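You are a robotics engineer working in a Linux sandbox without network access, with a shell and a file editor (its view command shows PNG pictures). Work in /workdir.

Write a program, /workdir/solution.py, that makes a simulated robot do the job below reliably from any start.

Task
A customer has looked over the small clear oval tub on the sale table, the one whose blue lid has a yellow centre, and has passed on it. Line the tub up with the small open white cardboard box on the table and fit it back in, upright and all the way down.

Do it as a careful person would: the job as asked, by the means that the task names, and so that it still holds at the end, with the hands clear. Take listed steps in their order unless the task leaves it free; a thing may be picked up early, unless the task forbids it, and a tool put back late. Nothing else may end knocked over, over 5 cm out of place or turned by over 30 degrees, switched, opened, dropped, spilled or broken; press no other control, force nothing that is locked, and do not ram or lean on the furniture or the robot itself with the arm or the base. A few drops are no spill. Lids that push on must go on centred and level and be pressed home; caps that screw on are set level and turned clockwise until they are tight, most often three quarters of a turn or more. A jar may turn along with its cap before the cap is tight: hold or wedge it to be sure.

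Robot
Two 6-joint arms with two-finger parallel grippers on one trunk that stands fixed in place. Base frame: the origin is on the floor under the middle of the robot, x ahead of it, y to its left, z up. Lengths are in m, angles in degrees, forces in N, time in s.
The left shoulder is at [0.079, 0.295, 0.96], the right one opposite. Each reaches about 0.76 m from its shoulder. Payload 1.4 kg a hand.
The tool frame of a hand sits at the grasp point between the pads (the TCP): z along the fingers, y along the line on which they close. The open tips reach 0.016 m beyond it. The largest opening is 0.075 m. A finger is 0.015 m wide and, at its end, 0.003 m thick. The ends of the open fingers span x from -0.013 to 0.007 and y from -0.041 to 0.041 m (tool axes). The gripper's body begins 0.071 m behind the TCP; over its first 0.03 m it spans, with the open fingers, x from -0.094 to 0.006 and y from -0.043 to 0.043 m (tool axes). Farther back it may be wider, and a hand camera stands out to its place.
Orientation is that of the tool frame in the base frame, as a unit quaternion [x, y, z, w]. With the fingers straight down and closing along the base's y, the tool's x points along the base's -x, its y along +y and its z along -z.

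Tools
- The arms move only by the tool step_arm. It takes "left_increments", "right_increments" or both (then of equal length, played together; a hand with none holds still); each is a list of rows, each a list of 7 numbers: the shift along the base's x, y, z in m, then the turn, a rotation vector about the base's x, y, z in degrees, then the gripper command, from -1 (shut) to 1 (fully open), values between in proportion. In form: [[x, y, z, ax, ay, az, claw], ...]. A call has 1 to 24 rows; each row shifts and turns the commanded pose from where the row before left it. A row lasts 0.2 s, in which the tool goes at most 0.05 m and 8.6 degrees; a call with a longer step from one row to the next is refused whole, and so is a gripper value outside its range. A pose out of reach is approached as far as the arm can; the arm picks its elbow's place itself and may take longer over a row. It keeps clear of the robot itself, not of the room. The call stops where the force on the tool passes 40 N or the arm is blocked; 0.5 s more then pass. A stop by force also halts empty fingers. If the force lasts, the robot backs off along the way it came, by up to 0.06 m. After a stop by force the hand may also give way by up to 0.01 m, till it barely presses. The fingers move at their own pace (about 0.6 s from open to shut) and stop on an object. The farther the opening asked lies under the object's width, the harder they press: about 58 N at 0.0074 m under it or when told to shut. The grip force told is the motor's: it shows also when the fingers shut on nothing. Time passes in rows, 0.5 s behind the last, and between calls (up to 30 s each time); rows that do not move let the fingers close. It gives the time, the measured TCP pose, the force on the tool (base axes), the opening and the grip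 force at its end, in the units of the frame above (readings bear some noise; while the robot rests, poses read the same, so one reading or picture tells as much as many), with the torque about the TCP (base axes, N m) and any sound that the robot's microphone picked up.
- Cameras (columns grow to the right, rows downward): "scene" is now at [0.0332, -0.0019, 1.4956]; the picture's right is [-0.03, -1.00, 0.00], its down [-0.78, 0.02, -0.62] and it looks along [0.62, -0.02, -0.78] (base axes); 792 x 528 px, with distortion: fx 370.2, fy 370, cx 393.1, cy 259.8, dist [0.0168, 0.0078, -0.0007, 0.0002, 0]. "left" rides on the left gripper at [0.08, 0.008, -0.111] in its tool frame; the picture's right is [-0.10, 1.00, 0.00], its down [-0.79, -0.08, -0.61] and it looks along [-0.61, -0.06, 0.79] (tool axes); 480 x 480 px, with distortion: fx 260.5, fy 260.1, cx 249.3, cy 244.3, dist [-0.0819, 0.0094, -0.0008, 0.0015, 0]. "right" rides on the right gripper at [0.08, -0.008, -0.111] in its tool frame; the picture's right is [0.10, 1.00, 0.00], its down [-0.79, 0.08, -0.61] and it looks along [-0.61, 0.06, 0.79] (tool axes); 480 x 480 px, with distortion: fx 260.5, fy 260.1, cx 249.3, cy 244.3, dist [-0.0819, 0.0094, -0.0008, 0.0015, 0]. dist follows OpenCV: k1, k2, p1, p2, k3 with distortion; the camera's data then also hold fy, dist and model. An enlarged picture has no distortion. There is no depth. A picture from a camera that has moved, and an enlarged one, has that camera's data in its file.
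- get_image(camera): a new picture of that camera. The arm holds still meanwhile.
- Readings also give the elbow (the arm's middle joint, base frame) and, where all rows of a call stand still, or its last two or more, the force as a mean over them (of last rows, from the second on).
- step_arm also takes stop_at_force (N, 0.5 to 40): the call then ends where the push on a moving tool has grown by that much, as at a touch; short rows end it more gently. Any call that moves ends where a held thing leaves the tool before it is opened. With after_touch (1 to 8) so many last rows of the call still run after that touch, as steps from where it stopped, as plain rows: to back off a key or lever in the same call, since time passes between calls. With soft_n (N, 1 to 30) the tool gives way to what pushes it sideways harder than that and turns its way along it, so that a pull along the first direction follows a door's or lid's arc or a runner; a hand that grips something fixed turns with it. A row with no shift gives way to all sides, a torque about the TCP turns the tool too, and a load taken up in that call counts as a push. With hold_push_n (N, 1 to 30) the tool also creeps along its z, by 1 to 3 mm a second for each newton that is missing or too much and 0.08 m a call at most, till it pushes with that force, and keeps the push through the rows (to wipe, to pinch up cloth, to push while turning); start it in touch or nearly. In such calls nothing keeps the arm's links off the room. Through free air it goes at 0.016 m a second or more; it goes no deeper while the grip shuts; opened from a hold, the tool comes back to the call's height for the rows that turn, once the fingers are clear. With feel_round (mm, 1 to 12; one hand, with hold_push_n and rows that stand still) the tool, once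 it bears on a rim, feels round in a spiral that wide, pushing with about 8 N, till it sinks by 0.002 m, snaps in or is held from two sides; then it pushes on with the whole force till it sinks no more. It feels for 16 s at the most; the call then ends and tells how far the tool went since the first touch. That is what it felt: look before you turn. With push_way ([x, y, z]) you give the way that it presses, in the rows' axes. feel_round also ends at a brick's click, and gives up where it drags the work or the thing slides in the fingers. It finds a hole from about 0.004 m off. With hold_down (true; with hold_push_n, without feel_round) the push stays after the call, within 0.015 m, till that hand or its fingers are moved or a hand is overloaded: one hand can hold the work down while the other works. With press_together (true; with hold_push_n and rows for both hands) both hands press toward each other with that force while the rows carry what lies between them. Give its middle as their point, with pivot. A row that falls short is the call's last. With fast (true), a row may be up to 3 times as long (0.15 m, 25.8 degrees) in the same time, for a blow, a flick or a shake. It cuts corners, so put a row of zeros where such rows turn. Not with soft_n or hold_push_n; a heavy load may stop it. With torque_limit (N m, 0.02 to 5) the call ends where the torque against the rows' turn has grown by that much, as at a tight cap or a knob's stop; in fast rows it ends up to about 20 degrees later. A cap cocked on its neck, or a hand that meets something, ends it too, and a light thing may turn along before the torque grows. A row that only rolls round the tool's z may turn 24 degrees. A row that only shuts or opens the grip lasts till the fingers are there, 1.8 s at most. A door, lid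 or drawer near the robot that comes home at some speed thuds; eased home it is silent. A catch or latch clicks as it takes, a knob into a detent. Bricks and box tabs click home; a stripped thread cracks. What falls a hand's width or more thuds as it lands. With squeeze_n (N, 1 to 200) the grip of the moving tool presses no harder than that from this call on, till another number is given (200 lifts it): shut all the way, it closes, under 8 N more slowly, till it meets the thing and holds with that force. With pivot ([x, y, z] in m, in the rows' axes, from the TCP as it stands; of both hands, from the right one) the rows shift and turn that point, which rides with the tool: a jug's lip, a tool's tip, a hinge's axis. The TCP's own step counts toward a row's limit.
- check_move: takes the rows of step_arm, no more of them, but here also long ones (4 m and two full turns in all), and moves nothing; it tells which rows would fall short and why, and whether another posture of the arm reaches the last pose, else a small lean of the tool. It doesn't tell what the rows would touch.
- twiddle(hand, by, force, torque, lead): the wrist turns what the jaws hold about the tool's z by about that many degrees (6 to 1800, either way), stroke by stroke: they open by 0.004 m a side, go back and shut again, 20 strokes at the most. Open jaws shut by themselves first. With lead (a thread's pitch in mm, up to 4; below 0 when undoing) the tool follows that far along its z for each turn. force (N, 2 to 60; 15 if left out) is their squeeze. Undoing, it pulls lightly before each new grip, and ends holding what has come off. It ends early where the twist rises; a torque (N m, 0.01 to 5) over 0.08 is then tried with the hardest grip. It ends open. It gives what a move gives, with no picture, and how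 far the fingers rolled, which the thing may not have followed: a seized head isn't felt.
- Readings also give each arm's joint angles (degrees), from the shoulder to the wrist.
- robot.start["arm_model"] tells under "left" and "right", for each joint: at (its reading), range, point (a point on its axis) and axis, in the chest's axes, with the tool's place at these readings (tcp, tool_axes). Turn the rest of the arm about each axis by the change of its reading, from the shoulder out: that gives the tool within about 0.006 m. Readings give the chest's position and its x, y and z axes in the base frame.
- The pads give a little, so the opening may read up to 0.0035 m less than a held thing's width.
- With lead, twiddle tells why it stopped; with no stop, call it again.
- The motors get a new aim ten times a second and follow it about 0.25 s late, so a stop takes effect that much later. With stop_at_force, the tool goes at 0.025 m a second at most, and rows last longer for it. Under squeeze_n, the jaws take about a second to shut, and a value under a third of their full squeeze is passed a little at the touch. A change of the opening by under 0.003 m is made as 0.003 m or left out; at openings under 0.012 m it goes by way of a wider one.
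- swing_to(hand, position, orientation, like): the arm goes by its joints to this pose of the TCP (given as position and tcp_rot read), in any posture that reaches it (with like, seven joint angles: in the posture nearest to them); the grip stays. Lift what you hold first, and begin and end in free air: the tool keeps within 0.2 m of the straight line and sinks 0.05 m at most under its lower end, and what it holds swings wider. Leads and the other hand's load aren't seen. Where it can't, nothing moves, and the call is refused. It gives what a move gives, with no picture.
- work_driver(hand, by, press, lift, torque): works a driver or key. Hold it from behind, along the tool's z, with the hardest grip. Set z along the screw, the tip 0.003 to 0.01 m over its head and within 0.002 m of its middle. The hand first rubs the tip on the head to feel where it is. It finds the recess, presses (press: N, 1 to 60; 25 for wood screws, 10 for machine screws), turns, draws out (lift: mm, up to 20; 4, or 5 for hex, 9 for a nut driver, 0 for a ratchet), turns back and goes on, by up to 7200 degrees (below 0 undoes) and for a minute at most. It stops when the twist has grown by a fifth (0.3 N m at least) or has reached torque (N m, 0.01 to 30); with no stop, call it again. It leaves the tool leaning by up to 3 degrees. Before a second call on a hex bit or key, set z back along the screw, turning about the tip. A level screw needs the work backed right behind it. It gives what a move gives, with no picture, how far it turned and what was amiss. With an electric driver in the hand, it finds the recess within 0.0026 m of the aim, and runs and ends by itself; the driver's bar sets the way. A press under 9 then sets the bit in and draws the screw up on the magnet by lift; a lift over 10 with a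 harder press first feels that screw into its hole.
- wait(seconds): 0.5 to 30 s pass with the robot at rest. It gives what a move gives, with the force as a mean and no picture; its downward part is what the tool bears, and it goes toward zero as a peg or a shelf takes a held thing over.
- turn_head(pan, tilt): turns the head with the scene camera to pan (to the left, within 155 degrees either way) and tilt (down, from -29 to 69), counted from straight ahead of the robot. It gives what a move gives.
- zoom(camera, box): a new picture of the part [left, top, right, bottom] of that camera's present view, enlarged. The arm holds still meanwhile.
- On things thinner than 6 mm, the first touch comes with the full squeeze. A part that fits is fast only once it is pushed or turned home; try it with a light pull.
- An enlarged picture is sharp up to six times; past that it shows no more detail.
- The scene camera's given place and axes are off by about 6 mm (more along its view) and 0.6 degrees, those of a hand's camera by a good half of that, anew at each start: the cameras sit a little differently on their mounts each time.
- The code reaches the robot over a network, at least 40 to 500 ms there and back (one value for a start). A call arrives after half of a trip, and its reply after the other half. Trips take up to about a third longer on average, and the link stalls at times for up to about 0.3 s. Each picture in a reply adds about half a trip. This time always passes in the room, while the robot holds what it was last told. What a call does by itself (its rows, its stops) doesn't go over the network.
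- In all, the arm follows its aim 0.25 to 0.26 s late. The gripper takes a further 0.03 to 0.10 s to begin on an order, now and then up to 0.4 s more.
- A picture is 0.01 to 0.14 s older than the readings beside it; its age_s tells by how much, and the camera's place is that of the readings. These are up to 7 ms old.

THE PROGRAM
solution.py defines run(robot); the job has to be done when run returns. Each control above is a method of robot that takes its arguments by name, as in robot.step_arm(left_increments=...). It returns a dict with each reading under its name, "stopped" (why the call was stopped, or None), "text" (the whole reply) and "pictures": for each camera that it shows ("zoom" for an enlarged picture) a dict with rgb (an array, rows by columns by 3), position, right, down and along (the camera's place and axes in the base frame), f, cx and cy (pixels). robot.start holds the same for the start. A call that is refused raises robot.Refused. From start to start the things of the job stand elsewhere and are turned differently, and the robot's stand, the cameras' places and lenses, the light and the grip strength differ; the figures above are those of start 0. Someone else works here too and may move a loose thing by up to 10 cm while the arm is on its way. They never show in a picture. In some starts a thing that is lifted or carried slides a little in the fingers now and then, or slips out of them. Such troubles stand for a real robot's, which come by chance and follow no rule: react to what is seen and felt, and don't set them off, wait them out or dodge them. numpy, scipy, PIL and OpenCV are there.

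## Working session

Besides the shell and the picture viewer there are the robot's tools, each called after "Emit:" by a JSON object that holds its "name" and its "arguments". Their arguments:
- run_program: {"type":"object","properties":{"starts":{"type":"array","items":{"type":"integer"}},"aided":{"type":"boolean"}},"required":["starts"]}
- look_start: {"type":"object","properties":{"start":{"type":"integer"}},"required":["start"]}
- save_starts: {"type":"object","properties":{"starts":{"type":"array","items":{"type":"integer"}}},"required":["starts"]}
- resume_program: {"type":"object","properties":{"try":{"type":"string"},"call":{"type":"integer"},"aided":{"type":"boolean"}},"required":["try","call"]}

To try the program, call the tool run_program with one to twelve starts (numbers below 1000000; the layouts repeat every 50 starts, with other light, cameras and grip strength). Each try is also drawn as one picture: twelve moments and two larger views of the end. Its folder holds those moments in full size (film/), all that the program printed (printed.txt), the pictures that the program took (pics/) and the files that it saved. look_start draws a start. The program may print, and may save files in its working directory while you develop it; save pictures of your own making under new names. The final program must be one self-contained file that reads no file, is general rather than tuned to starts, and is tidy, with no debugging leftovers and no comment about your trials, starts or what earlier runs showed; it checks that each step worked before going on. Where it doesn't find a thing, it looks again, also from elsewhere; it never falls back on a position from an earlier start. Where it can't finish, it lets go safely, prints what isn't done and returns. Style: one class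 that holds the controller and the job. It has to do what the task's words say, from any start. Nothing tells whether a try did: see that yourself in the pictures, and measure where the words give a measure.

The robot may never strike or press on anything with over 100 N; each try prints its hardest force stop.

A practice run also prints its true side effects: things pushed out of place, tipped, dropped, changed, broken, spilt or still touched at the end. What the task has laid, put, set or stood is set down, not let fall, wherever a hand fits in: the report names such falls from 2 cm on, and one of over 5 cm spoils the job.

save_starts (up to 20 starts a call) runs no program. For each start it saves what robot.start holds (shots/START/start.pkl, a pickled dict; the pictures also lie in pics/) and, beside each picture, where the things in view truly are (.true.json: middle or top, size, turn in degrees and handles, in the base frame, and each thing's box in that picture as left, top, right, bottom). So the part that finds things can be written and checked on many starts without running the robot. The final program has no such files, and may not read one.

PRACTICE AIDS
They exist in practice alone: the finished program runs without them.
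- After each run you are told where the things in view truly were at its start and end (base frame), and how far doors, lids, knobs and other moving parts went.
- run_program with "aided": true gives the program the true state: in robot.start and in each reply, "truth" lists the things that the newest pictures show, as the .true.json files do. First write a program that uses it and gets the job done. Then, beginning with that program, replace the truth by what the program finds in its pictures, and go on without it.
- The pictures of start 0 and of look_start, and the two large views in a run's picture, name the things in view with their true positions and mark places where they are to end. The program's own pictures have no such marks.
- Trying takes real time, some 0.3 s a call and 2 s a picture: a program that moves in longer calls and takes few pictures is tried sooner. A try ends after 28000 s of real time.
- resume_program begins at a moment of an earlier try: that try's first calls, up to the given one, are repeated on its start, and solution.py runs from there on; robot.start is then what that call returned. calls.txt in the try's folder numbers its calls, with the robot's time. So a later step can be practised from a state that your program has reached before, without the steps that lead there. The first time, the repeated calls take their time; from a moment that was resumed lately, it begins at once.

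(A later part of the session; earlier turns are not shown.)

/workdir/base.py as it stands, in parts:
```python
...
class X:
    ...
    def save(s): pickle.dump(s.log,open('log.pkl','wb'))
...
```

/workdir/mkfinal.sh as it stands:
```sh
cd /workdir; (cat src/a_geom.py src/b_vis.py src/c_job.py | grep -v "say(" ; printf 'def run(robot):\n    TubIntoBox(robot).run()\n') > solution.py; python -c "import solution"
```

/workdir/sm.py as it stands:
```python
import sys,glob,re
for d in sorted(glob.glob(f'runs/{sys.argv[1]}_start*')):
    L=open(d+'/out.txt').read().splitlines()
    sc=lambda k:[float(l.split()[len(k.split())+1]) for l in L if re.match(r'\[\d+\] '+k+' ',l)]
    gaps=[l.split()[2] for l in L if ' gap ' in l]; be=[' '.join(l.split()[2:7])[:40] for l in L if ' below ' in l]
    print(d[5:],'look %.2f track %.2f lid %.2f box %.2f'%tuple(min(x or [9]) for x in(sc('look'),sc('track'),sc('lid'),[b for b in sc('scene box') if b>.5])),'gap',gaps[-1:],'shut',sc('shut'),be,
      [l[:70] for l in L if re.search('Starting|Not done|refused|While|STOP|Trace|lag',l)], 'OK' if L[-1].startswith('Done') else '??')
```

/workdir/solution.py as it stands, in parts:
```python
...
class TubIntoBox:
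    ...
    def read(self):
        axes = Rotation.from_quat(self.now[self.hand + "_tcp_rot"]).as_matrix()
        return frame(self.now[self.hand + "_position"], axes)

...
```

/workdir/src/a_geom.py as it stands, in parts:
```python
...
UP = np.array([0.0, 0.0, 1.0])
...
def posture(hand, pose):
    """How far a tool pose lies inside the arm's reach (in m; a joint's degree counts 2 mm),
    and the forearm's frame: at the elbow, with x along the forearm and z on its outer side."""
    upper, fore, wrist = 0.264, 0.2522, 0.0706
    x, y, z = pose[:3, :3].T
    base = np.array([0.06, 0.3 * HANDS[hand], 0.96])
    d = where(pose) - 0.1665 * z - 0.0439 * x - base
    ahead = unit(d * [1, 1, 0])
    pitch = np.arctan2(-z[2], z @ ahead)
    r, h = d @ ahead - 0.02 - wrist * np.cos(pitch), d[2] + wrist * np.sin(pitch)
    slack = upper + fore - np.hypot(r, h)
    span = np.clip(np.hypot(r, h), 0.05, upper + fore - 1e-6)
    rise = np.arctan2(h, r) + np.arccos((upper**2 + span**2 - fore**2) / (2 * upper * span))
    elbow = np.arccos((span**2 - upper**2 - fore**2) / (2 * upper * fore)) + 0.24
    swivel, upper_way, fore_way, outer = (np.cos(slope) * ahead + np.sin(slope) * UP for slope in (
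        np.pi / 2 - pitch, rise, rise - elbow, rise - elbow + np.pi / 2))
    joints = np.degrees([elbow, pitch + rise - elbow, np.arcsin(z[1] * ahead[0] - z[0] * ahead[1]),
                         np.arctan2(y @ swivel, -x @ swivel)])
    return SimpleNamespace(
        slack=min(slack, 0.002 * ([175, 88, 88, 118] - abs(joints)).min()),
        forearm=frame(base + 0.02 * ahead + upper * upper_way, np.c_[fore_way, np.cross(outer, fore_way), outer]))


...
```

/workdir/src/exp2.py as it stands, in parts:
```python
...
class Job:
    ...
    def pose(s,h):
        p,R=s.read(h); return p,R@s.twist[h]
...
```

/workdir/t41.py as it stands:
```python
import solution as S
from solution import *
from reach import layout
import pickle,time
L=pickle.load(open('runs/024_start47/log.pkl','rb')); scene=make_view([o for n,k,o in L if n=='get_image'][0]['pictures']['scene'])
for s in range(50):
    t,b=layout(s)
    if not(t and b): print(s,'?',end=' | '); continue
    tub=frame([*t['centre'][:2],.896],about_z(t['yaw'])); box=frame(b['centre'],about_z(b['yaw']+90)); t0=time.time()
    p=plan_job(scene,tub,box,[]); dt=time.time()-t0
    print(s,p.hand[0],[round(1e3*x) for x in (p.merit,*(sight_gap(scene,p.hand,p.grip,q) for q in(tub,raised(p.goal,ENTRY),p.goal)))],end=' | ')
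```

Emit:
{"name": "run_program", "arguments": {"starts": [47,97,147,197,247,88,138,90,140,93]}}

```text
start 47: the program ran to its end; ended at 141 s after 117 calls; force stops 0; side effects: none; picture: runs/026_start47/film.png
truly, at the start (base frame, m): oval tub middle [0.497, 0.174, 0.85], turned 104.0 degrees; oval tub lid middle [0.497, 0.174, 0.896], turned 104.0 degrees; small cardboard tray middle [0.53, -0.266, 0.827], turned -40.0 degrees
truly, at the end (base frame, m): oval tub middle [0.53, -0.262, 0.854], turned 50.0 degrees; oval tub lid middle [0.53, -0.262, 0.9], turned 50.0 degrees; small cardboard tray middle [0.53, -0.266, 0.827], turned -40.0 degrees
truly, parts that move: scale power switch slides from 0 (shut) to 8 (open) mm: 0 at the start, 0 to 0 on the way, 0 at the end; kitchen scale tare button slides from 0 (shut) to 2 (open) mm: -0 at the start, -0 to -0 on the way, -0 at the end; pepper-labeled shaker flap turns from 0 (shut) to 120 (open) degrees: -0 at the start, -0 to -0 on the way, -0 at the end; salt-labeled shaker flap turns from 0 (shut) to 120 (open) degrees: -0 at the start, -0 to -0 on the way, -0 at the end

start 97: the program ran to its end; ended at 129 s after 122 calls; force stops 0; side effects: none; picture: runs/026_start97/film.png
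truly, at the start (base frame, m): oval tub middle [0.497, 0.174, 0.85], turned 104.0 degrees; white box top [0.53, -0.266, 0.804], turned -40.0 degrees; small cardboard tray middle [0.53, -0.266, 0.827], turned -40.0 degrees; oval tub lid middle [0.497, 0.174, 0.896], turned 104.0 degrees
truly, at the end (base frame, m): oval tub middle [0.53, -0.265, 0.854], turned 49.0 degrees; white box top [0.53, -0.266, 0.804], turned -40.0 degrees; oval tub lid middle [0.53, -0.265, 0.9], turned 49.0 degrees; small cardboard tray middle [0.53, -0.266, 0.827], turned -40.0 degrees
truly, parts that move: scale power switch slides from 0 (shut) to 8 (open) mm: 0 at the start, 0 to 0 on the way, 0 at the end; kitchen scale tare button slides from 0 (shut) to 2 (open) mm: -0 at the start, -0 to -0 on the way, -0 at the end; pepper-labeled shaker flap turns from 0 (shut) to 120 (open) degrees: -0 at the start, -0 to -0 on the way, -0 at the end; salt-labeled shaker flap turns from 0 (shut) to 120 (open) degrees: -0 at the start, -0 to -0 on the way, -0 at the end

start 147: the program ran to its end; ended at 92 s after 97 calls; force stops 0; side effects: none; picture: runs/026_start147/film.png
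truly, at the start (base frame, m): oval tub middle [0.497, 0.174, 0.85], turned 104.0 degrees; small cardboard tray middle [0.53, -0.266, 0.827], turned -40.0 degrees; oval tub lid middle [0.497, 0.174, 0.896], turned 104.0 degrees
truly, at the end (base frame, m): oval tub middle [0.531, -0.264, 0.854], turned 50.0 degrees; oval tub lid middle [0.531, -0.264, 0.9], turned 50.0 degrees; small cardboard tray middle [0.53, -0.266, 0.827], turned -40.0 degrees
truly, parts that move: scale power switch slides from 0 (shut) to 8 (open) mm: 0 at the start, 0 to 0 on the way, 0 at the end; kitchen scale tare button slides from 0 (shut) to 2 (open) mm: -0 at the start, -0 to -0 on the way, -0 at the end; pepper-labeled shaker flap turns from 0 (shut) to 120 (open) degrees: -0 at the start, -0 to -0 on the way, -0 at the end; salt-labeled shaker flap turns from 0 (shut) to 120 (open) degrees: -0 at the start, -0 to -0 on the way, -0 at the end

start 197: the program ran to its end; ended at 95 s after 102 calls; force stops 0; side effects: none; picture: runs/026_start197/film.png
truly, at the start (base frame, m): oval tub middle [0.497, 0.174, 0.85], turned 104.0 degrees; oval tub lid middle [0.497, 0.174, 0.896], turned 104.0 degrees; small cardboard tray middle [0.53, -0.266, 0.827], turned -40.0 degrees
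truly, at the end (base frame, m): oval tub middle [0.53, -0.265, 0.854], turned 50.0 degrees; white box top [0.53, -0.266, 0.804], turned -40.0 degrees; oval tub lid middle [0.53, -0.265, 0.9], turned 50.0 degrees; small cardboard tray middle [0.53, -0.266, 0.827], turned -40.0 degrees
truly, parts that move: kitchen scale tare button slides from 0 (shut) to 2 (open) mm: -0 at the start, -0 to -0 on the way, -0 at the end; pepper-labeled shaker flap turns from 0 (shut) to 120 (open) degrees: -0 at the start, -0 to -0 on the way, -0 at the end; salt-labeled shaker flap turns from 0 (shut) to 120 (open) degrees: -0 at the start, -0 to -0 on the way, -0 at the end; scale power switch slides from 0 (shut) to 8 (open) mm: 0 at the start, 0 to 0 on the way, 0 at the end

start 247: the program ran to its end; ended at 118 s after 94 calls; force stops 0; side effects: none; picture: runs/026_start247/film.png
truly, at the start (base frame, m): oval tub middle [0.497, 0.174, 0.85], turned 104.0 degrees; small cardboard tray middle [0.53, -0.266, 0.827], turned -40.0 degrees; oval tub lid middle [0.497, 0.174, 0.896], turned 104.0 degrees
truly, at the end (base frame, m): oval tub middle [0.528, -0.264, 0.854], turned 49.0 degrees; white box top [0.53, -0.266, 0.804], turned -40.0 degrees; oval tub lid middle [0.528, -0.264, 0.9], turned 49.0 degrees; small cardboard tray middle [0.53, -0.266, 0.827], turned -40.0 degrees
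truly, parts that move: kitchen scale tare button slides from 0 (shut) to 2 (open) mm: -0 at the start, -0 to -0 on the way, -0 at the end; scale power switch slides from 0 (shut) to 8 (open) mm: 0 at the start, 0 to 0 on the way, 0 at the end; pepper-labeled shaker flap turns from 0 (shut) to 120 (open) degrees: -0 at the start, -0 to -0 on the way, -0 at the end; salt-labeled shaker flap turns from 0 (shut) to 120 (open) degrees: -0 at the start, -0 to -0 on the way, -0 at the end

start 88: the program ran to its end; ended at 107 s after 110 calls; force stops 0; side effects: none; picture: runs/026_start88/film.png
truly, at the start (base frame, m): oval tub middle [0.616, 0.145, 0.85], turned -179.0 degrees; small cardboard tray middle [0.615, -0.262, 0.827], turned -23.0 degrees
truly, at the end (base frame, m): oval tub middle [0.616, -0.262, 0.854], turned 67.0 degrees; oval tub lid middle [0.616, -0.262, 0.9], turned 67.0 degrees; small cardboard tray middle [0.615, -0.262, 0.827], turned -23.0 degrees
truly, parts that move: kitchen scale tare button slides from 0 (shut) to 2 (open) mm: -0 at the start, -0 to -0 on the way, -0 at the end; pepper-labeled shaker flap turns from 0 (shut) to 120 (open) degrees: -0 at the start, -0 to -0 on the way, -0 at the end; salt-labeled shaker flap turns from 0 (shut) to 120 (open) degrees: -0 at the start, -0 to -0 on the way, -0 at the end; scale power switch slides from 0 (shut) to 8 (open) mm: 0 at the start, 0 to 0 on the way, 0 at the end; dial turns from 0 (shut) to 355 (open) degrees: 0 at the start, 0 to 0 on the way, 0 at the end

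start 138: the program ran to its end; ended at 102 s after 85 calls; force stops 0; side effects: none; picture: runs/026_start138/film.png
truly, at the start (base frame, m): oval tub middle [0.616, 0.145, 0.85], turned -179.0 degrees; small cardboard tray middle [0.615, -0.262, 0.827], turned -23.0 degrees; oval tub lid middle [0.616, 0.145, 0.896], turned -179.0 degrees
truly, at the end (base frame, m): oval tub middle [0.614, -0.259, 0.854], turned 68.0 degrees; oval tub lid middle [0.614, -0.259, 0.9], turned 68.0 degrees; small cardboard tray middle [0.615, -0.262, 0.827], turned -23.0 degrees
truly, parts that move: kitchen scale tare button slides from 0 (shut) to 2 (open) mm: -0 at the start, -0 to -0 on the way, -0 at the end; pepper-labeled shaker flap turns from 0 (shut) to 120 (open) degrees: -0 at the start, -0 to -0 on the way, -0 at the end; salt-labeled shaker flap turns from 0 (shut) to 120 (open) degrees: -0 at the start, -0 to -0 on the way, -0 at the end; scale power switch slides from 0 (shut) to 8 (open) mm: 0 at the start, 0 to 0 on the way, 0 at the end; dial turns from 0 (shut) to 355 (open) degrees: 0 at the start, 0 to 0 on the way, 0 at the end

start 90: the program ran to its end; ended at 102 s after 84 calls; force stops 0; side effects: none; picture: runs/026_start90/film.png
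truly, at the start (base frame, m): oval tub middle [0.608, 0.156, 0.85], turned -25.0 degrees; white box top [0.549, -0.002, 0.804], turned -141.0 degrees; small cardboard tray middle [0.549, -0.002, 0.827], turned -141.0 degrees; oval tub lid middle [0.608, 0.156, 0.896], turned -25.0 degrees
truly, at the end (base frame, m): oval tub middle [0.551, -0.004, 0.854], turned -50.0 degrees; white box top [0.549, -0.002, 0.804], turned -140.0 degrees
truly, parts that move: kitchen scale tare button slides from 0 (shut) to 2 (open) mm: -0 at the start, -0 to -0 on the way, -0 at the end; pepper-labeled shaker flap turns from 0 (shut) to 120 (open) degrees: -0 at the start, -0 to -0 on the way, -0 at the end; salt-labeled shaker flap turns from 0 (shut) to 120 (open) degrees: -0 at the start, -0 to -0 on the way, -0 at the end; scale power switch slides from 0 (shut) to 8 (open) mm: 0 at the start, 0 to 0 on the way, 0 at the end

start 140: the program ran to its end; ended at 95 s after 102 calls; force stops 0; side effects: none; picture: runs/026_start140/film.png
truly, at the start (base frame, m): oval tub middle [0.608, 0.156, 0.85], turned -25.0 degrees; white box top [0.549, -0.002, 0.804], turned -141.0 degrees; oval tub lid middle [0.608, 0.156, 0.896], turned -25.0 degrees; small cardboard tray middle [0.549, -0.002, 0.827], turned -141.0 degrees
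truly, at the end (base frame, m): oval tub middle [0.547, 0.002, 0.854], turned -51.0 degrees; white box top [0.549, -0.002, 0.804], turned -141.0 degrees
truly, parts that move: kitchen scale tare button slides from 0 (shut) to 2 (open) mm: -0 at the start, -0 to -0 on the way, -0 at the end; pepper-labeled shaker flap turns from 0 (shut) to 120 (open) degrees: -0 at the start, -0 to -0 on the way, -0 at the end; salt-labeled shaker flap turns from 0 (shut) to 120 (open) degrees: -0 at the start, -0 to -0 on the way, -0 at the end; scale power switch slides from 0 (shut) to 8 (open) mm: 0 at the start, 0 to 0 on the way, 0 at the end

start 93: the program ran to its end; ended at 131 s after 107 calls; force stops 0; side effects: none; picture: runs/026_start93/film.png
truly, at the start (base frame, m): oval tub middle [0.53, 0.083, 0.85], turned -40.0 degrees; oval tub lid middle [0.53, 0.083, 0.896], turned -40.0 degrees; small cardboard tray middle [0.608, -0.094, 0.827], turned -2.0 degrees
truly, at the end (base frame, m): oval tub middle [0.61, -0.095, 0.854], turned -91.0 degrees; white box top [0.608, -0.094, 0.804], turned -2.0 degrees
truly, parts that move: pepper-labeled shaker flap turns from 0 (shut) to 120 (open) degrees: -0 at the start, -0 to -0 on the way, -0 at the end; salt-labeled shaker flap turns from 0 (shut) to 120 (open) degrees: -0 at the start, -0 to -0 on the way, -0 at the end; kitchen scale tare button slides from 0 (shut) to 2 (open) mm: -0 at the start, -0 to -0 on the way, -0 at the end; scale power switch slides from 0 (shut) to 8 (open) mm: 0 at the start, 0 to 0 on the way, 0 at the end
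```

```bash
cd /workdir && python sm.py 026 | cut -c1-75,105-; python - <<'EOF'
def edit(p,pairs):
    s=open(p).read()
    for a,b in pairs:
        assert s.count(a)==1,a; s=s.replace(a,b)
    open(p,'w').write(s)
edit('src/a_geom.py',[('''    swivel, upper_way, fore_way, outer = (np.cos(slope) * ahead + np.sin(slope) * UP for slope in (
        np.pi / 2 - pitch, rise, rise - elbow, rise - elbow + np.pi / 2))
''','''    slopes = (np.pi / 2 - pitch, rise, rise - elbow, rise - elbow + np.pi / 2)
    swivel, lifted, along, outer = (np.cos(slope) * ahead + np.sin(slope) * UP for slope in slopes)
'''),('upper * upper_way, np.c_[fore_way, np.cross(outer, fore_way), outer]','upper * lifted, np.c_[along, np.cross(outer, along), outer]'),
('''    """How far a tool pose lies inside the arm's reach (in m; a joint's degree counts 2 mm),
    and the forearm's frame: at the elbow, with x along the forearm and z on its outer side."""
''','''    """How the arm stands for a tool pose.

    `slack` is how far the pose lies inside its reach, in m; a joint's degree counts 2 mm.
    `forearm` is a frame at the elbow, with x along the forearm and z toward its outer side.
    """
''')])
EOF
sh mkfinal.sh; awk 'length>110{print FNR": "$0}' solution.py; grep -n "say(\|truth\|open(" solution.py; python t41.py | cut -c1-200; cp solution.py old/final_v2.py; md5sum solution.py
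```

```text
026_start138 look 0.92 track 0.73 lid 0.97 box 0.89 gap ['-0.003'] shut [0.2.8 -0.3]'] [] OK
026_start140 look 0.98 track 0.73 lid 1.00 box 0.74 gap ['-0.003'] shut [0.-2.4 -3.8]'] [] OK
026_start147 look 0.95 track 0.70 lid 0.82 box 0.91 gap ['-0.003'] shut [0.1.6 -0.3]'] [] OK
026_start197 look 1.00 track 0.67 lid 0.91 box 0.86 gap ['-0.0'] shut [0.01'] [] OK
026_start247 look 0.97 track 0.76 lid 0.98 box 0.97 gap ['-0.003'] shut [0.2.4 1.5]'] [] OK
026_start47 look 0.94 track 0.68 lid 0.68 box 0.96 gap ['-0.009'] shut [0.0.5 2.6]'] [] OK
026_start88 look 0.90 track 0.81 lid 0.98 box 0.86 gap ['-0.006'] shut [0.08'] [] OK
026_start90 look 0.98 track 0.75 lid 1.00 box 0.77 gap ['-0.0'] shut [0.015'] [] OK
026_start93 look 0.99 track 0.78 lid 0.91 box 0.97 gap ['-0.009'] shut [0.04 0.5]'] [] OK
026_start97 look 0.98 track 0.75 lid 0.87 box 0.84 gap ['-0.012'] shut [0.0.4 0.1]'] [] OK
0 l [36, 246, 289, 258] | 1 r [17, 292, 258, 214] | 2 l [22, 128, 292, 264] | 3 r [26, 243, 286, 262] | 4 l [33, 278, 241, 211] | 5 l [34, 261, 310, 279] | 6 l [19, 270, 229, 176] | 7 r [23, 299, 171,
1686fb9efb9f4b19f8a75ad159202bb7  solution.py
```

Emit:
{"name": "run_program", "arguments": {"starts": [1000,2026,3027,4028,5029,6030,7031,8032,9033,10034,11035,12036]}}

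```text
start 1000: the program ran to its end; ended at 81 s after 90 calls; force stops 0; side effects: none; picture: runs/027_start1000/film.png
truly, at the start (base frame, m): oval tub middle [0.662, 0.168, 0.85], turned -70.0 degrees; small cardboard tray middle [0.6, -0.012, 0.827], turned 177.0 degrees; oval tub lid middle [0.662, 0.168, 0.896], turned -70.0 degrees
truly, at the end (base frame, m): oval tub middle [0.602, -0.013, 0.854], turned -93.0 degrees; white box top [0.6, -0.012, 0.804], turned 177.0 degrees
truly, parts that move: kitchen scale tare button slides from 0 (shut) to 2 (open) mm: -0 at the start, -0 to -0 on the way, -0 at the end; pepper-labeled shaker flap turns from 0 (shut) to 120 (open) degrees: -0 at the start, -0 to -0 on the way, -0 at the end; salt-labeled shaker flap turns from 0 (shut) to 120 (open) degrees: -0 at the start, -0 to -0 on the way, -0 at the end; scale power switch slides from 0 (shut) to 8 (open) mm: 0 at the start, 0 to 0 on the way, 0 at the end; dial turns from 0 (shut) to 355 (open) degrees: 0 at the start, 0 to 0 on the way, 0 at the end
Done: the tub stands lined up in the box.

start 2026: the program ran to its end; ended at 104 s after 99 calls; force stops 0; side effects: none; picture: runs/027_start2026/film.png
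truly, at the start (base frame, m): oval tub middle [0.655, -0.052, 0.85], turned 28.0 degrees; white box top [0.503, -0.136, 0.804], turned 158.0 degrees; small cardboard tray middle [0.503, -0.136, 0.827], turned 158.0 degrees; oval tub lid middle [0.655, -0.052, 0.896], turned 28.0 degrees
truly, at the end (base frame, m): oval tub middle [0.502, -0.136, 0.854], turned 68.0 degrees; white box top [0.503, -0.136, 0.804], turned 158.0 degrees; oval tub lid middle [0.502, -0.136, 0.9], turned 68.0 degrees; small cardboard tray middle [0.503, -0.136, 0.827], turned 158.0 degrees
truly, parts that move: pepper-labeled shaker flap turns from 0 (shut) to 120 (open) degrees: -0 at the start, -0 to -0 on the way, -0 at the end; kitchen scale tare button slides from 0 (shut) to 2 (open) mm: -0 at the start, -0 to -0 on the way, -0 at the end; salt-labeled shaker flap turns from 0 (shut) to 120 (open) degrees: -0 at the start, -0 to -0 on the way, -0 at the end; dial turns from 0 (shut) to 355 (open) degrees: 0 at the start, 0 to 0 on the way, 0 at the end
Done: the tub stands lined up in the box.

start 3027: the program ran to its end; ended at 84 s after 78 calls; force stops 0; side effects: none; picture: runs/027_start3027/film.png
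truly, at the start (base frame, m): oval tub middle [0.614, -0.052, 0.85], turned 12.0 degrees; white box top [0.527, -0.183, 0.804], turned 81.0 degrees; small cardboard tray middle [0.527, -0.183, 0.827], turned 81.0 degrees; oval tub lid middle [0.614, -0.052, 0.896], turned 12.0 degrees
truly, at the end (base frame, m): oval tub middle [0.526, -0.183, 0.854], turned -9.0 degrees; white box top [0.527, -0.183, 0.804], turned 81.0 degrees; oval tub lid middle [0.526, -0.183, 0.9], turned -9.0 degrees; small cardboard tray middle [0.527, -0.183, 0.827], turned 81.0 degrees
truly, parts that move: pepper-labeled shaker flap turns from 0 (shut) to 120 (open) degrees: -0 at the start, -0 to -0 on the way, -0 at the end; kitchen scale tare button slides from 0 (shut) to 2 (open) mm: -0 at the start, -0 to -0 on the way, -0 at the end; salt-labeled shaker flap turns from 0 (shut) to 120 (open) degrees: -0 at the start, -0 to -0 on the way, -0 at the end; dial turns from 0 (shut) to 355 (open) degrees: 0 at the start, 0 to 0 on the way, 0 at the end
Done: the tub stands lined up in the box.

start 4028: the program ran to its end; ended at 117 s after 97 calls; force stops 0; side effects: none; picture: runs/027_start4028/film.png
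truly, at the start (base frame, m): oval tub middle [0.554, 0.2, 0.85], turned 21.0 degrees; white box top [0.55, -0.06, 0.804], turned 140.0 degrees; oval tub lid middle [0.554, 0.2, 0.896], turned 21.0 degrees; small cardboard tray middle [0.55, -0.06, 0.827], turned 140.0 degrees
truly, at the end (base frame, m): oval tub middle [0.55, -0.061, 0.854], turned 50.0 degrees; white box top [0.55, -0.06, 0.804], turned 140.0 degrees; oval tub lid middle [0.55, -0.061, 0.9], turned 50.0 degrees
truly, parts that move: kitchen scale tare button slides from 0 (shut) to 2 (open) mm: -0 at the start, -0 to -0 on the way, -0 at the end; pepper-labeled shaker flap turns from 0 (shut) to 120 (open) degrees: -0 at the start, -0 to -0 on the way, -0 at the end; salt-labeled shaker flap turns from 0 (shut) to 120 (open) degrees: -0 at the start, -0 to -0 on the way, -0 at the end; scale power switch slides from 0 (shut) to 8 (open) mm: 0 at the start, 0 to 0 on the way, 0 at the end
Done: the tub stands lined up in the box.

start 5029: the program ran to its end; ended at 94 s after 91 calls; force stops 0; side effects: none; picture: runs/027_start5029/film.png
truly, at the start (base frame, m): oval tub middle [0.526, 0.208, 0.85], turned -27.0 degrees; white box top [0.642, 0.016, 0.804], turned -36.0 degrees; oval tub lid middle [0.526, 0.208, 0.896], turned -27.0 degrees; small cardboard tray middle [0.642, 0.016, 0.827], turned -36.0 degrees
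truly, at the end (base frame, m): oval tub middle [0.645, 0.016, 0.854], turned -126.0 degrees
truly, parts that move: pepper-labeled shaker flap turns from 0 (shut) to 120 (open) degrees: -0 at the start, -0 to -0 on the way, -0 at the end; kitchen scale tare button slides from 0 (shut) to 2 (open) mm: -0 at the start, -0 to -0 on the way, -0 at the end; salt-labeled shaker flap turns from 0 (shut) to 120 (open) degrees: -0 at the start, -0 to -0 on the way, -0 at the end; scale power switch slides from 0 (shut) to 8 (open) mm: 0 at the start, 0 to 0 on the way, 0 at the end; dial turns from 0 (shut) to 355 (open) degrees: 0 at the start, 0 to 0 on the way, 0 at the end
Done: the tub stands lined up in the box.

start 6030: the program ran to its end; ended at 87 s after 95 calls; force stops 0; side effects: none; picture: runs/027_start6030/film.png
truly, at the start (base frame, m): oval tub middle [0.58, 0.162, 0.85], turned 69.0 degrees; white box top [0.619, -0.084, 0.804], turned 176.0 degrees; small cardboard tray middle [0.619, -0.084, 0.827], turned 176.0 degrees; oval tub lid middle [0.58, 0.162, 0.896], turned 69.0 degrees
truly, at the end (base frame, m): oval tub middle [0.62, -0.084, 0.854], turned 86.0 degrees; white box top [0.619, -0.084, 0.804], turned 176.0 degrees
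truly, parts that move: pepper-labeled shaker flap turns from 0 (shut) to 120 (open) degrees: -0 at the start, -0 to -0 on the way, -0 at the end; kitchen scale tare button slides from 0 (shut) to 2 (open) mm: -0 at the start, -0 to -0 on the way, -0 at the end; scale power switch slides from 0 (shut) to 8 (open) mm: 0 at the start, 0 to 0 on the way, 0 at the end; salt-labeled shaker flap turns from 0 (shut) to 120 (open) degrees: -0 at the start, -0 to -0 on the way, -0 at the end
Done: the tub stands lined up in the box.

start 7031: the program ran to its end; ended at 109 s after 87 calls; force stops 0; side effects: none; picture: runs/027_start7031/film.png
truly, at the start (base frame, m): oval tub middle [0.66, 0.077, 0.85], turned 69.0 degrees; white box top [0.627, -0.183, 0.804], turned 65.0 degrees; small cardboard tray middle [0.627, -0.183, 0.827], turned 65.0 degrees; oval tub lid middle [0.66, 0.077, 0.896], turned 69.0 degrees
truly, at the end (base frame, m): oval tub middle [0.626, -0.183, 0.854], turned -25.0 degrees; white box top [0.627, -0.183, 0.804], turned 65.0 degrees; oval tub lid middle [0.626, -0.183, 0.9], turned -25.0 degrees
truly, parts that move: pepper-labeled shaker flap turns from 0 (shut) to 120 (open) degrees: -0 at the start, -0 to -0 on the way, -0 at the end; kitchen scale tare button slides from 0 (shut) to 2 (open) mm: -0 at the start, -0 to -0 on the way, -0 at the end; salt-labeled shaker flap turns from 0 (shut) to 120 (open) degrees: -0 at the start, -0 to -0 on the way, -0 at the end; scale power switch slides from 0 (shut) to 8 (open) mm: 0 at the start, 0 to 0 on the way, 0 at the end; dial turns from 0 (shut) to 355 (open) degrees: 0 at the start, 0 to 0 on the way, 0 at the end
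Done: the tub stands lined up in the box.

start 8032: the program ran to its end; ended at 73 s after 73 calls; force stops 0; side effects: none; picture: runs/027_start8032/film.png
truly, at the start (base frame, m): oval tub middle [0.597, 0.027, 0.85], turned 152.0 degrees; white box top [0.533, -0.16, 0.804], turned 45.0 degrees; small cardboard tray middle [0.533, -0.16, 0.827], turned 45.0 degrees; oval tub lid middle [0.597, 0.027, 0.896], turned 152.0 degrees
truly, at the end (base frame, m): oval tub middle [0.534, -0.158, 0.854], turned 135.0 degrees; white box top [0.533, -0.16, 0.804], turned 45.0 degrees; oval tub lid middle [0.534, -0.158, 0.9], turned 135.0 degrees; small cardboard tray middle [0.533, -0.16, 0.827], turned 45.0 degrees
truly, parts that move: pepper-labeled shaker flap turns from 0 (shut) to 120 (open) degrees: -0 at the start, -0 to -0 on the way, -0 at the end; salt-labeled shaker flap turns from 0 (shut) to 120 (open) degrees: -0 at the start, -0 to -0 on the way, -0 at the end; kitchen scale tare button slides from 0 (shut) to 2 (open) mm: -0 at the start, -0 to -0 on the way, -0 at the end; scale power switch slides from 0 (shut) to 8 (open) mm: 0 at the start, 0 to 0 on the way, 0 at the end
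Done: the tub stands lined up in the box.

start 9033: the program ran to its end; ended at 103 s after 98 calls; force stops 0; side effects: none; picture: runs/027_start9033/film.png
truly, at the start (base frame, m): oval tub middle [0.583, 0.214, 0.85], turned 136.0 degrees; white box top [0.658, -0.116, 0.804], turned 19.0 degrees; small cardboard tray middle [0.658, -0.116, 0.827], turned 19.0 degrees; oval tub lid middle [0.583, 0.214, 0.896], turned 136.0 degrees
truly, at the end (base frame, m): oval tub middle [0.66, -0.117, 0.854], turned 109.0 degrees
truly, parts that move: kitchen scale tare button slides from 0 (shut) to 2 (open) mm: -0 at the start, -0 to -0 on the way, -0 at the end; pepper-labeled shaker flap turns from 0 (shut) to 120 (open) degrees: -0 at the start, -0 to -0 on the way, -0 at the end; salt-labeled shaker flap turns from 0 (shut) to 120 (open) degrees: -0 at the start, -0 to -0 on the way, -0 at the end; scale power switch slides from 0 (shut) to 8 (open) mm: 0 at the start, 0 to 0 on the way, 0 at the end; dial turns from 0 (shut) to 355 (open) degrees: 0 at the start, 0 to 0 on the way, 0 at the end
Done: the tub stands lined up in the box.

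start 10034: the program ran to its end; ended at 97 s after 103 calls; force stops 0; side effects: none; picture: runs/027_start10034/film.png
truly, at the start (base frame, m): oval tub middle [0.524, 0.086, 0.85], turned -67.0 degrees; oval tub lid middle [0.524, 0.086, 0.896], turned -67.0 degrees; small cardboard tray middle [0.604, -0.078, 0.827], turned 26.0 degrees
truly, at the end (base frame, m): oval tub middle [0.604, -0.078, 0.854], turned -64.0 degrees; white box top [0.604, -0.078, 0.804], turned 27.0 degrees
truly, parts that move: kitchen scale tare button slides from 0 (shut) to 2 (open) mm: -0 at the start, -0 to -0 on the way, -0 at the end; pepper-labeled shaker flap turns from 0 (shut) to 120 (open) degrees: -0 at the start, -0 to -0 on the way, -0 at the end; scale power switch slides from 0 (shut) to 8 (open) mm: 0 at the start, 0 to 0 on the way, 0 at the end; salt-labeled shaker flap turns from 0 (shut) to 120 (open) degrees: -0 at the start, -0 to -0 on the way, -0 at the end; dial turns from 0 (shut) to 355 (open) degrees: 0 at the start, 0 to 0 on the way, 0 at the end
Done: the tub stands lined up in the box.

start 11035: the program ran to its end; ended at 112 s after 124 calls; force stops 0; side effects: none; picture: runs/027_start11035/film.png
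truly, at the start (base frame, m): oval tub middle [0.572, 0.198, 0.85], turned 5.0 degrees; oval tub lid middle [0.572, 0.198, 0.896], turned 5.0 degrees; small cardboard tray middle [0.575, 0.014, 0.827], turned -20.0 degrees
truly, at the end (base frame, m): oval tub middle [0.575, 0.014, 0.854], turned 71.0 degrees; white box top [0.575, 0.014, 0.804], turned -20.0 degrees
truly, parts that move: kitchen scale tare button slides from 0 (shut) to 2 (open) mm: -0 at the start, -0 to -0 on the way, -0 at the end; pepper-labeled shaker flap turns from 0 (shut) to 120 (open) degrees: -0 at the start, -0 to -0 on the way, -0 at the end; salt-labeled shaker flap turns from 0 (shut) to 120 (open) degrees: -0 at the start, -0 to -0 on the way, -0 at the end; scale power switch slides from 0 (shut) to 8 (open) mm: 0 at the start, 0 to 0 on the way, 0 at the end
Done: the tub stands lined up in the box.

start 12036: the program ran to its end; ended at 137 s after 112 calls; force stops 0; side effects: none; picture: runs/027_start12036/film.png
truly, at the start (base frame, m): oval tub middle [0.665, 0.156, 0.85], turned -71.0 degrees; small cardboard tray middle [0.593, -0.206, 0.827], turned 166.0 degrees
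truly, at the end (base frame, m): oval tub middle [0.594, -0.207, 0.854], turned -104.0 degrees; white box top [0.593, -0.206, 0.804], turned 166.0 degrees; oval tub lid middle [0.594, -0.207, 0.9], turned -104.0 degrees; small cardboard tray middle [0.593, -0.206, 0.827], turned 166.0 degrees
truly, parts that move: pepper-labeled shaker flap turns from 0 (shut) to 120 (open) degrees: -0 at the start, -0 to -0 on the way, -0 at the end; kitchen scale tare button slides from 0 (shut) to 2 (open) mm: -0 at the start, -0 to -0 on the way, -0 at the end; salt-labeled shaker flap turns from 0 (shut) to 120 (open) degrees: -0 at the start, -0 to -0 on the way, -0 at the end; dial turns from 0 (shut) to 355 (open) degrees: 0 at the start, 0 to 0 on the way, 0 at the end; scale power switch slides from 0 (shut) to 8 (open) mm: 0 at the start, 0 to 0 on the way, 0 at the end
Done: the tub stands lined up in the box.
```

```bash
cd /workdir && for s in 47 147; do grep " lid " runs/026_start$s/out.txt | tail -6 | sed -E 's/ +/ /g' | cut -c1-70; echo; done; python - <<'EOF'
import glob
from PIL import Image
fs=[sorted(glob.glob(f'/workdir/runs/026_start{s}/pics/*_zoom.png'))[i] for s in (47,147) for i in(-5,-4,-3)]
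o=Image.new('RGB',(1170,520))
for k,f in enumerate(fs): o.paste(Image.open(f).convert('RGB').resize((390,260)),(390*(k%3),260*(k//3)))
o.save('/workdir/v/o47.png')
EOF
```

```text
[90] lid 1.0 [ 0.2 -2.1 -0.3] [-0.2 -0. -0.2] 0.0154 
[92] lid 1.0 [0.1 0.4 0.4] [-0. -0.2 0.3] 0.0154 
[96] lid 1.0 [ 0.3 0.6 -0.8] [0.2 0.1 0.1] 0.0154 
[100] lid 0.9635 [ 1. 0.6 -1.4] [ 0.1 -0.3 0.5] 0.0154 
[104] lid 0.7574 [-2.6 1.9 3.2] [0. 0.3 0.2] 0.0154 
[107] lid 0.6842 [-1.3 1.1 1.4] [0.2 0.5 0.1] 0.0154 

[69] lid 1.0 [ 0.4 -0.6 0.1] [-0.1 -0. -0.5] 0.0155 
[72] lid 1.0 [ 0.5 -2. 0. ] [-0.1 -0.1 -0.4] 0.0155 
[76] lid 1.0 [ 0.3 -0.6 0.3] [ 0.1 0. -0.2] 0.0155 
[81] lid 0.9762 [ 0.3 0.8 -0. ] [0. 0. 0.4] 0.0155 
[84] lid 0.9471 [-1.3 0.4 2.2] [ 0. -0. 0.5] 0.0155 
[87] lid 0.8245 [-1. 1.5 1.7] [ 0.3 0.3 -0.2] 0.0155 
```

View /workdir/v/o47.png

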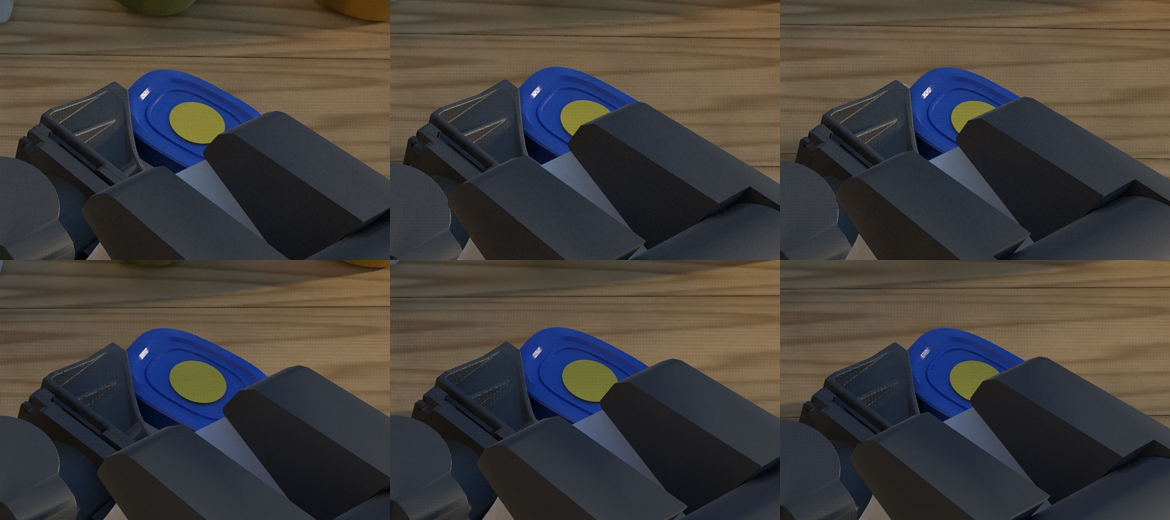

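Emit:
{"name": "run_program", "arguments": {"starts": [13037,14038,15039,16040,17041,18042,19044,20045,21046,22047,23048,24049]}}

```text
start 13037: the program ran to its end; ended at 88 s after 93 calls; force stops 0; side effects: none; picture: runs/028_start13037/film.png
truly, at the start (base frame, m): oval tub middle [0.552, 0.109, 0.85], turned 98.0 degrees; white box top [0.681, -0.122, 0.804], turned 125.0 degrees; oval tub lid middle [0.552, 0.109, 0.896], turned 98.0 degrees
truly, at the end (base frame, m): oval tub middle [0.682, -0.12, 0.854], turned 35.0 degrees; white box top [0.681, -0.122, 0.804], turned 125.0 degrees
truly, parts that move: pepper-labeled shaker flap turns from 0 (shut) to 120 (open) degrees: -0 at the start, -0 to -0 on the way, -0 at the end; kitchen scale tare button slides from 0 (shut) to 2 (open) mm: -0 at the start, -0 to -0 on the way, -0 at the end; salt-labeled shaker flap turns from 0 (shut) to 120 (open) degrees: -0 at the start, -0 to -0 on the way, -0 at the end; scale power switch slides from 0 (shut) to 8 (open) mm: 0 at the start, 0 to 0 on the way, 0 at the end; dial turns from 0 (shut) to 355 (open) degrees: 0 at the start, 0 to 0 on the way, 0 at the end
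Done: the tub stands lined up in the box.

start 14038: the program ran to its end; ended at 102 s after 87 calls; force stops 0; side effects: none; picture: runs/028_start14038/film.png
truly, at the start (base frame, m): oval tub middle [0.616, 0.145, 0.85], turned -179.0 degrees; small cardboard tray middle [0.615, -0.262, 0.827], turned -23.0 degrees; oval tub lid middle [0.616, 0.145, 0.896], turned -179.0 degrees
truly, at the end (base frame, m): oval tub middle [0.615, -0.26, 0.854], turned 67.0 degrees; oval tub lid middle [0.615, -0.26, 0.9], turned 67.0 degrees; small cardboard tray middle [0.615, -0.262, 0.827], turned -23.0 degrees
truly, parts that move: kitchen scale tare button slides from 0 (shut) to 2 (open) mm: -0 at the start, -0 to -0 on the way, -0 at the end; pepper-labeled shaker flap turns from 0 (shut) to 120 (open) degrees: -0 at the start, -0 to -0 on the way, -0 at the end; salt-labeled shaker flap turns from 0 (shut) to 120 (open) degrees: -0 at the start, -0 to -0 on the way, -0 at the end; scale power switch slides from 0 (shut) to 8 (open) mm: 0 at the start, 0 to 0 on the way, 0 at the end; dial turns from 0 (shut) to 355 (open) degrees: 0 at the start, 0 to 0 on the way, 0 at the end
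Done: the tub stands lined up in the box.

start 15039: the program ran to its end; ended at 127 s after 108 calls; force stops 0; side effects: none; picture: runs/028_start15039/film.png
truly, at the start (base frame, m): oval tub middle [0.577, 0.122, 0.85], turned 37.0 degrees; small cardboard tray middle [0.627, -0.155, 0.827], turned 158.0 degrees; oval tub lid middle [0.577, 0.122, 0.896], turned 37.0 degrees
truly, at the end (base frame, m): oval tub middle [0.629, -0.161, 0.854], turned 68.0 degrees; oval tub lid middle [0.629, -0.161, 0.9], turned 68.0 degrees
truly, parts that move: pepper-labeled shaker flap turns from 0 (shut) to 120 (open) degrees: -0 at the start, -0 to -0 on the way, -0 at the end; kitchen scale tare button slides from 0 (shut) to 2 (open) mm: -0 at the start, -0 to -0 on the way, -0 at the end; salt-labeled shaker flap turns from 0 (shut) to 120 (open) degrees: -0 at the start, -0 to -0 on the way, -0 at the end; scale power switch slides from 0 (shut) to 8 (open) mm: 0 at the start, 0 to 0 on the way, 0 at the end; dial turns from 0 (shut) to 355 (open) degrees: 0 at the start, 0 to 0 on the way, 0 at the end
Done: the tub stands lined up in the box.

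start 16040: the program ran to its end; ended at 127 s after 118 calls; force stops 0; side effects: none; picture: runs/028_start16040/film.png
truly, at the start (base frame, m): oval tub middle [0.608, 0.156, 0.85], turned -25.0 degrees; small cardboard tray middle [0.549, -0.002, 0.827], turned -141.0 degrees; oval tub lid middle [0.608, 0.156, 0.896], turned -25.0 degrees
truly, at the end (base frame, m): oval tub middle [0.55, -0.003, 0.854], turned -51.0 degrees; white box top [0.549, -0.002, 0.804], turned -140.0 degrees
truly, parts that move: kitchen scale tare button slides from 0 (shut) to 2 (open) mm: -0 at the start, -0 to -0 on the way, -0 at the end; pepper-labeled shaker flap turns from 0 (shut) to 120 (open) degrees: -0 at the start, -0 to -0 on the way, -0 at the end; salt-labeled shaker flap turns from 0 (shut) to 120 (open) degrees: -0 at the start, -0 to -0 on the way, -0 at the end; scale power switch slides from 0 (shut) to 8 (open) mm: 0 at the start, 0 to 0 on the way, 0 at the end
Done: the tub stands lined up in the box.

start 17041: the program ran to its end; ended at 89 s after 91 calls; force stops 0; side effects: none; picture: runs/028_start17041/film.png
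truly, at the start (base frame, m): oval tub middle [0.668, 0.052, 0.85], turned 33.0 degrees; white box top [0.55, -0.081, 0.804], turned 81.0 degrees; small cardboard tray middle [0.55, -0.081, 0.827], turned 81.0 degrees; oval tub lid middle [0.668, 0.052, 0.896], turned 33.0 degrees
truly, at the end (base frame, m): oval tub middle [0.552, -0.083, 0.854], turned -9.0 degrees; white box top [0.55, -0.081, 0.804], turned 81.0 degrees; oval tub lid middle [0.552, -0.083, 0.9], turned -9.0 degrees
truly, parts that move: pepper-labeled shaker flap turns from 0 (shut) to 120 (open) degrees: -0 at the start, -0 to -0 on the way, -0 at the end; salt-labeled shaker flap turns from 0 (shut) to 120 (open) degrees: -0 at the start, -0 to -0 on the way, -0 at the end; scale power switch slides from 0 (shut) to 8 (open) mm: 0 at the start, 0 to 0 on the way, 0 at the end; kitchen scale tare button slides from 0 (shut) to 2 (open) mm: -0 at the start, -0 to -0 on the way, -0 at the end; dial turns from 0 (shut) to 355 (open) degrees: 0 at the start, 0 to 0 on the way, 0 at the end
Done: the tub stands lined up in the box.

start 18042: the program ran to its end; ended at 94 s after 82 calls; force stops 0; side effects: none; picture: runs/028_start18042/film.png
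truly, at the start (base frame, m): oval tub middle [0.535, 0.098, 0.85], turned 48.0 degrees; white box top [0.517, -0.145, 0.804], turned -38.0 degrees; small cardboard tray middle [0.517, -0.145, 0.827], turned -38.0 degrees; oval tub lid middle [0.535, 0.098, 0.896], turned 48.0 degrees
truly, at the end (base frame, m): oval tub middle [0.518, -0.147, 0.854], turned 52.0 degrees; white box top [0.517, -0.145, 0.804], turned -38.0 degrees; oval tub lid middle [0.518, -0.147, 0.9], turned 52.0 degrees; small cardboard tray middle [0.517, -0.145, 0.827], turned -38.0 degrees
truly, parts that move: kitchen scale tare button slides from 0 (shut) to 2 (open) mm: -0 at the start, -0 to -0 on the way, -0 at the end; pepper-labeled shaker flap turns from 0 (shut) to 120 (open) degrees: -0 at the start, -0 to -0 on the way, -0 at the end; salt-labeled shaker flap turns from 0 (shut) to 120 (open) degrees: -0 at the start, -0 to -0 on the way, -0 at the end; scale power switch slides from 0 (shut) to 8 (open) mm: 0 at the start, 0 to 0 on the way, 0 at the end
Done: the tub stands lined up in the box.

start 19044: the program ran to its end; ended at 137 s after 104 calls; force stops 0; side effects: none; picture: runs/028_start19044/film.png
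truly, at the start (base frame, m): oval tub middle [0.493, 0.192, 0.85], turned -47.0 degrees; oval tub lid middle [0.493, 0.192, 0.896], turned -47.0 degrees; small cardboard tray middle [0.561, -0.014, 0.827], turned -147.0 degrees
truly, at the end (base frame, m): oval tub middle [0.562, -0.014, 0.854], turned -57.0 degrees; white box top [0.561, -0.014, 0.804], turned -147.0 degrees
truly, parts that move: pepper-labeled shaker flap turns from 0 (shut) to 120 (open) degrees: -0 at the start, -0 to -0 on the way, -0 at the end; kitchen scale tare button slides from 0 (shut) to 2 (open) mm: -0 at the start, -0 to -0 on the way, -0 at the end; salt-labeled shaker flap turns from 0 (shut) to 120 (open) degrees: -0 at the start, -0 to -0 on the way, -0 at the end; scale power switch slides from 0 (shut) to 8 (open) mm: 0 at the start, 0 to 0 on the way, 0 at the end
Done: the tub stands lined up in the box.

start 20045: the program ran to its end; ended at 123 s after 100 calls; force stops 0; side effects: none; picture: runs/028_start20045/film.png
truly, at the start (base frame, m): oval tub middle [0.662, 0.137, 0.85], turned 62.0 degrees; white box top [0.678, -0.135, 0.804], turned 108.0 degrees; oval tub lid middle [0.662, 0.137, 0.896], turned 62.0 degrees; small cardboard tray middle [0.678, -0.135, 0.827], turned 108.0 degrees
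truly, at the end (base frame, m): oval tub middle [0.678, -0.135, 0.854], turned 18.0 degrees; white box top [0.678, -0.135, 0.804], turned 108.0 degrees
truly, parts that move: pepper-labeled shaker flap turns from 0 (shut) to 120 (open) degrees: -0 at the start, -0 to -0 on the way, -0 at the end; kitchen scale tare button slides from 0 (shut) to 2 (open) mm: -0 at the start, -0 to -0 on the way, -0 at the end; salt-labeled shaker flap turns from 0 (shut) to 120 (open) degrees: -0 at the start, -0 to -0 on the way, -0 at the end; scale power switch slides from 0 (shut) to 8 (open) mm: 0 at the start, 0 to 0 on the way, 0 at the end; dial turns from 0 (shut) to 355 (open) degrees: 0 at the start, 0 to 0 on the way, 0 at the end
Done: the tub stands lined up in the box.

start 21046: the program ran to its end; ended at 89 s after 93 calls; force stops 0; side effects: none; picture: runs/028_start21046/film.png
truly, at the start (base frame, m): oval tub middle [0.684, 0.175, 0.85], turned 36.0 degrees; white box top [0.692, -0.123, 0.804], turned -76.0 degrees; small cardboard tray middle [0.692, -0.123, 0.827], turned -76.0 degrees
truly, at the end (base frame, m): oval tub middle [0.696, -0.126, 0.854], turned 15.0 degrees; white box top [0.691, -0.124, 0.804], turned -75.0 degrees
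truly, parts that move: pepper-labeled shaker flap turns from 0 (shut) to 120 (open) degrees: -0 at the start, -0 to -0 on the way, -0 at the end; salt-labeled shaker flap turns from 0 (shut) to 120 (open) degrees: -0 at the start, -0 to -0 on the way, -0 at the end; kitchen scale tare button slides from 0 (shut) to 2 (open) mm: -0 at the start, -0 to -0 on the way, -0 at the end; dial turns from 0 (shut) to 355 (open) degrees: 0 at the start, 0 to 0 on the way, 0 at the end; scale power switch slides from 0 (shut) to 8 (open) mm: 0 at the start, 0 to 0 on the way, 0 at the end
Done: the tub stands lined up in the box.

start 22047: the program ran to its end; ended at 86 s after 91 calls; force stops 0; side effects: none; picture: runs/028_start22047/film.png
truly, at the start (base frame, m): oval tub middle [0.497, 0.174, 0.85], turned 104.0 degrees; small cardboard tray middle [0.53, -0.266, 0.827], turned -40.0 degrees; oval tub lid middle [0.497, 0.174, 0.896], turned 104.0 degrees
truly, at the end (base frame, m): oval tub middle [0.529, -0.27, 0.854], turned 49.0 degrees; white box top [0.53, -0.266, 0.804], turned -40.0 degrees; oval tub lid middle [0.529, -0.27, 0.9], turned 49.0 degrees; small cardboard tray middle [0.53, -0.266, 0.827], turned -40.0 degrees
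truly, parts that move: kitchen scale tare button slides from 0 (shut) to 2 (open) mm: -0 at the start, -0 to -0 on the way, -0 at the end; pepper-labeled shaker flap turns from 0 (shut) to 120 (open) degrees: -0 at the start, -0 to -0 on the way, -0 at the end; salt-labeled shaker flap turns from 0 (shut) to 120 (open) degrees: -0 at the start, -0 to -0 on the way, -0 at the end; scale power switch slides from 0 (shut) to 8 (open) mm: 0 at the start, 0 to 0 on the way, 0 at the end
Done: the tub stands lined up in the box.

start 23048: the program ran to its end; ended at 91 s after 92 calls; force stops 0; side effects: none; picture: runs/028_start23048/film.png
truly, at the start (base frame, m): oval tub middle [0.61, 0.129, 0.85], turned 25.0 degrees; white box top [0.632, -0.103, 0.804], turned 135.0 degrees; oval tub lid middle [0.61, 0.129, 0.896], turned 25.0 degrees; small cardboard tray middle [0.632, -0.103, 0.827], turned 135.0 degrees
truly, at the end (base frame, m): oval tub middle [0.633, -0.105, 0.854], turned 45.0 degrees; white box top [0.632, -0.103, 0.804], turned 135.0 degrees
truly, parts that move: kitchen scale tare button slides from 0 (shut) to 2 (open) mm: -0 at the start, -0 to -0 on the way, -0 at the end; pepper-labeled shaker flap turns from 0 (shut) to 120 (open) degrees: -0 at the start, -0 to -0 on the way, -0 at the end; salt-labeled shaker flap turns from 0 (shut) to 120 (open) degrees: -0 at the start, -0 to -0 on the way, -0 at the end; scale power switch slides from 0 (shut) to 8 (open) mm: 0 at the start, 0 to 0 on the way, 0 at the end; dial turns from 0 (shut) to 355 (open) degrees: 0 at the start, 0 to 0 on the way, 0 at the end
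Done: the tub stands lined up in the box.

start 24049: the program ran to its end; ended at 81 s after 82 calls; force stops 0; side effects: none; picture: runs/028_start24049/film.png
truly, at the start (base frame, m): oval tub middle [0.553, 0.244, 0.85], turned 160.0 degrees; white box top [0.606, -0.016, 0.804], turned 38.0 degrees; oval tub lid middle [0.553, 0.244, 0.896], turned 160.0 degrees; small cardboard tray middle [0.606, -0.016, 0.827], turned 38.0 degrees
truly, at the end (base frame, m): oval tub middle [0.605, -0.016, 0.854], turned 128.0 degrees; white box top [0.606, -0.016, 0.804], turned 38.0 degrees
truly, parts that move: kitchen scale tare button slides from 0 (shut) to 2 (open) mm: -0 at the start, -0 to -0 on the way, -0 at the end; pepper-labeled shaker flap turns from 0 (shut) to 120 (open) degrees: -0 at the start, -0 to -0 on the way, -0 at the end; scale power switch slides from 0 (shut) to 8 (open) mm: 0 at the start, 0 to 0 on the way, 0 at the end; salt-labeled shaker flap turns from 0 (shut) to 120 (open) degrees: -0 at the start, -0 to -0 on the way, -0 at the end
Done: the tub stands lined up in the box.
```

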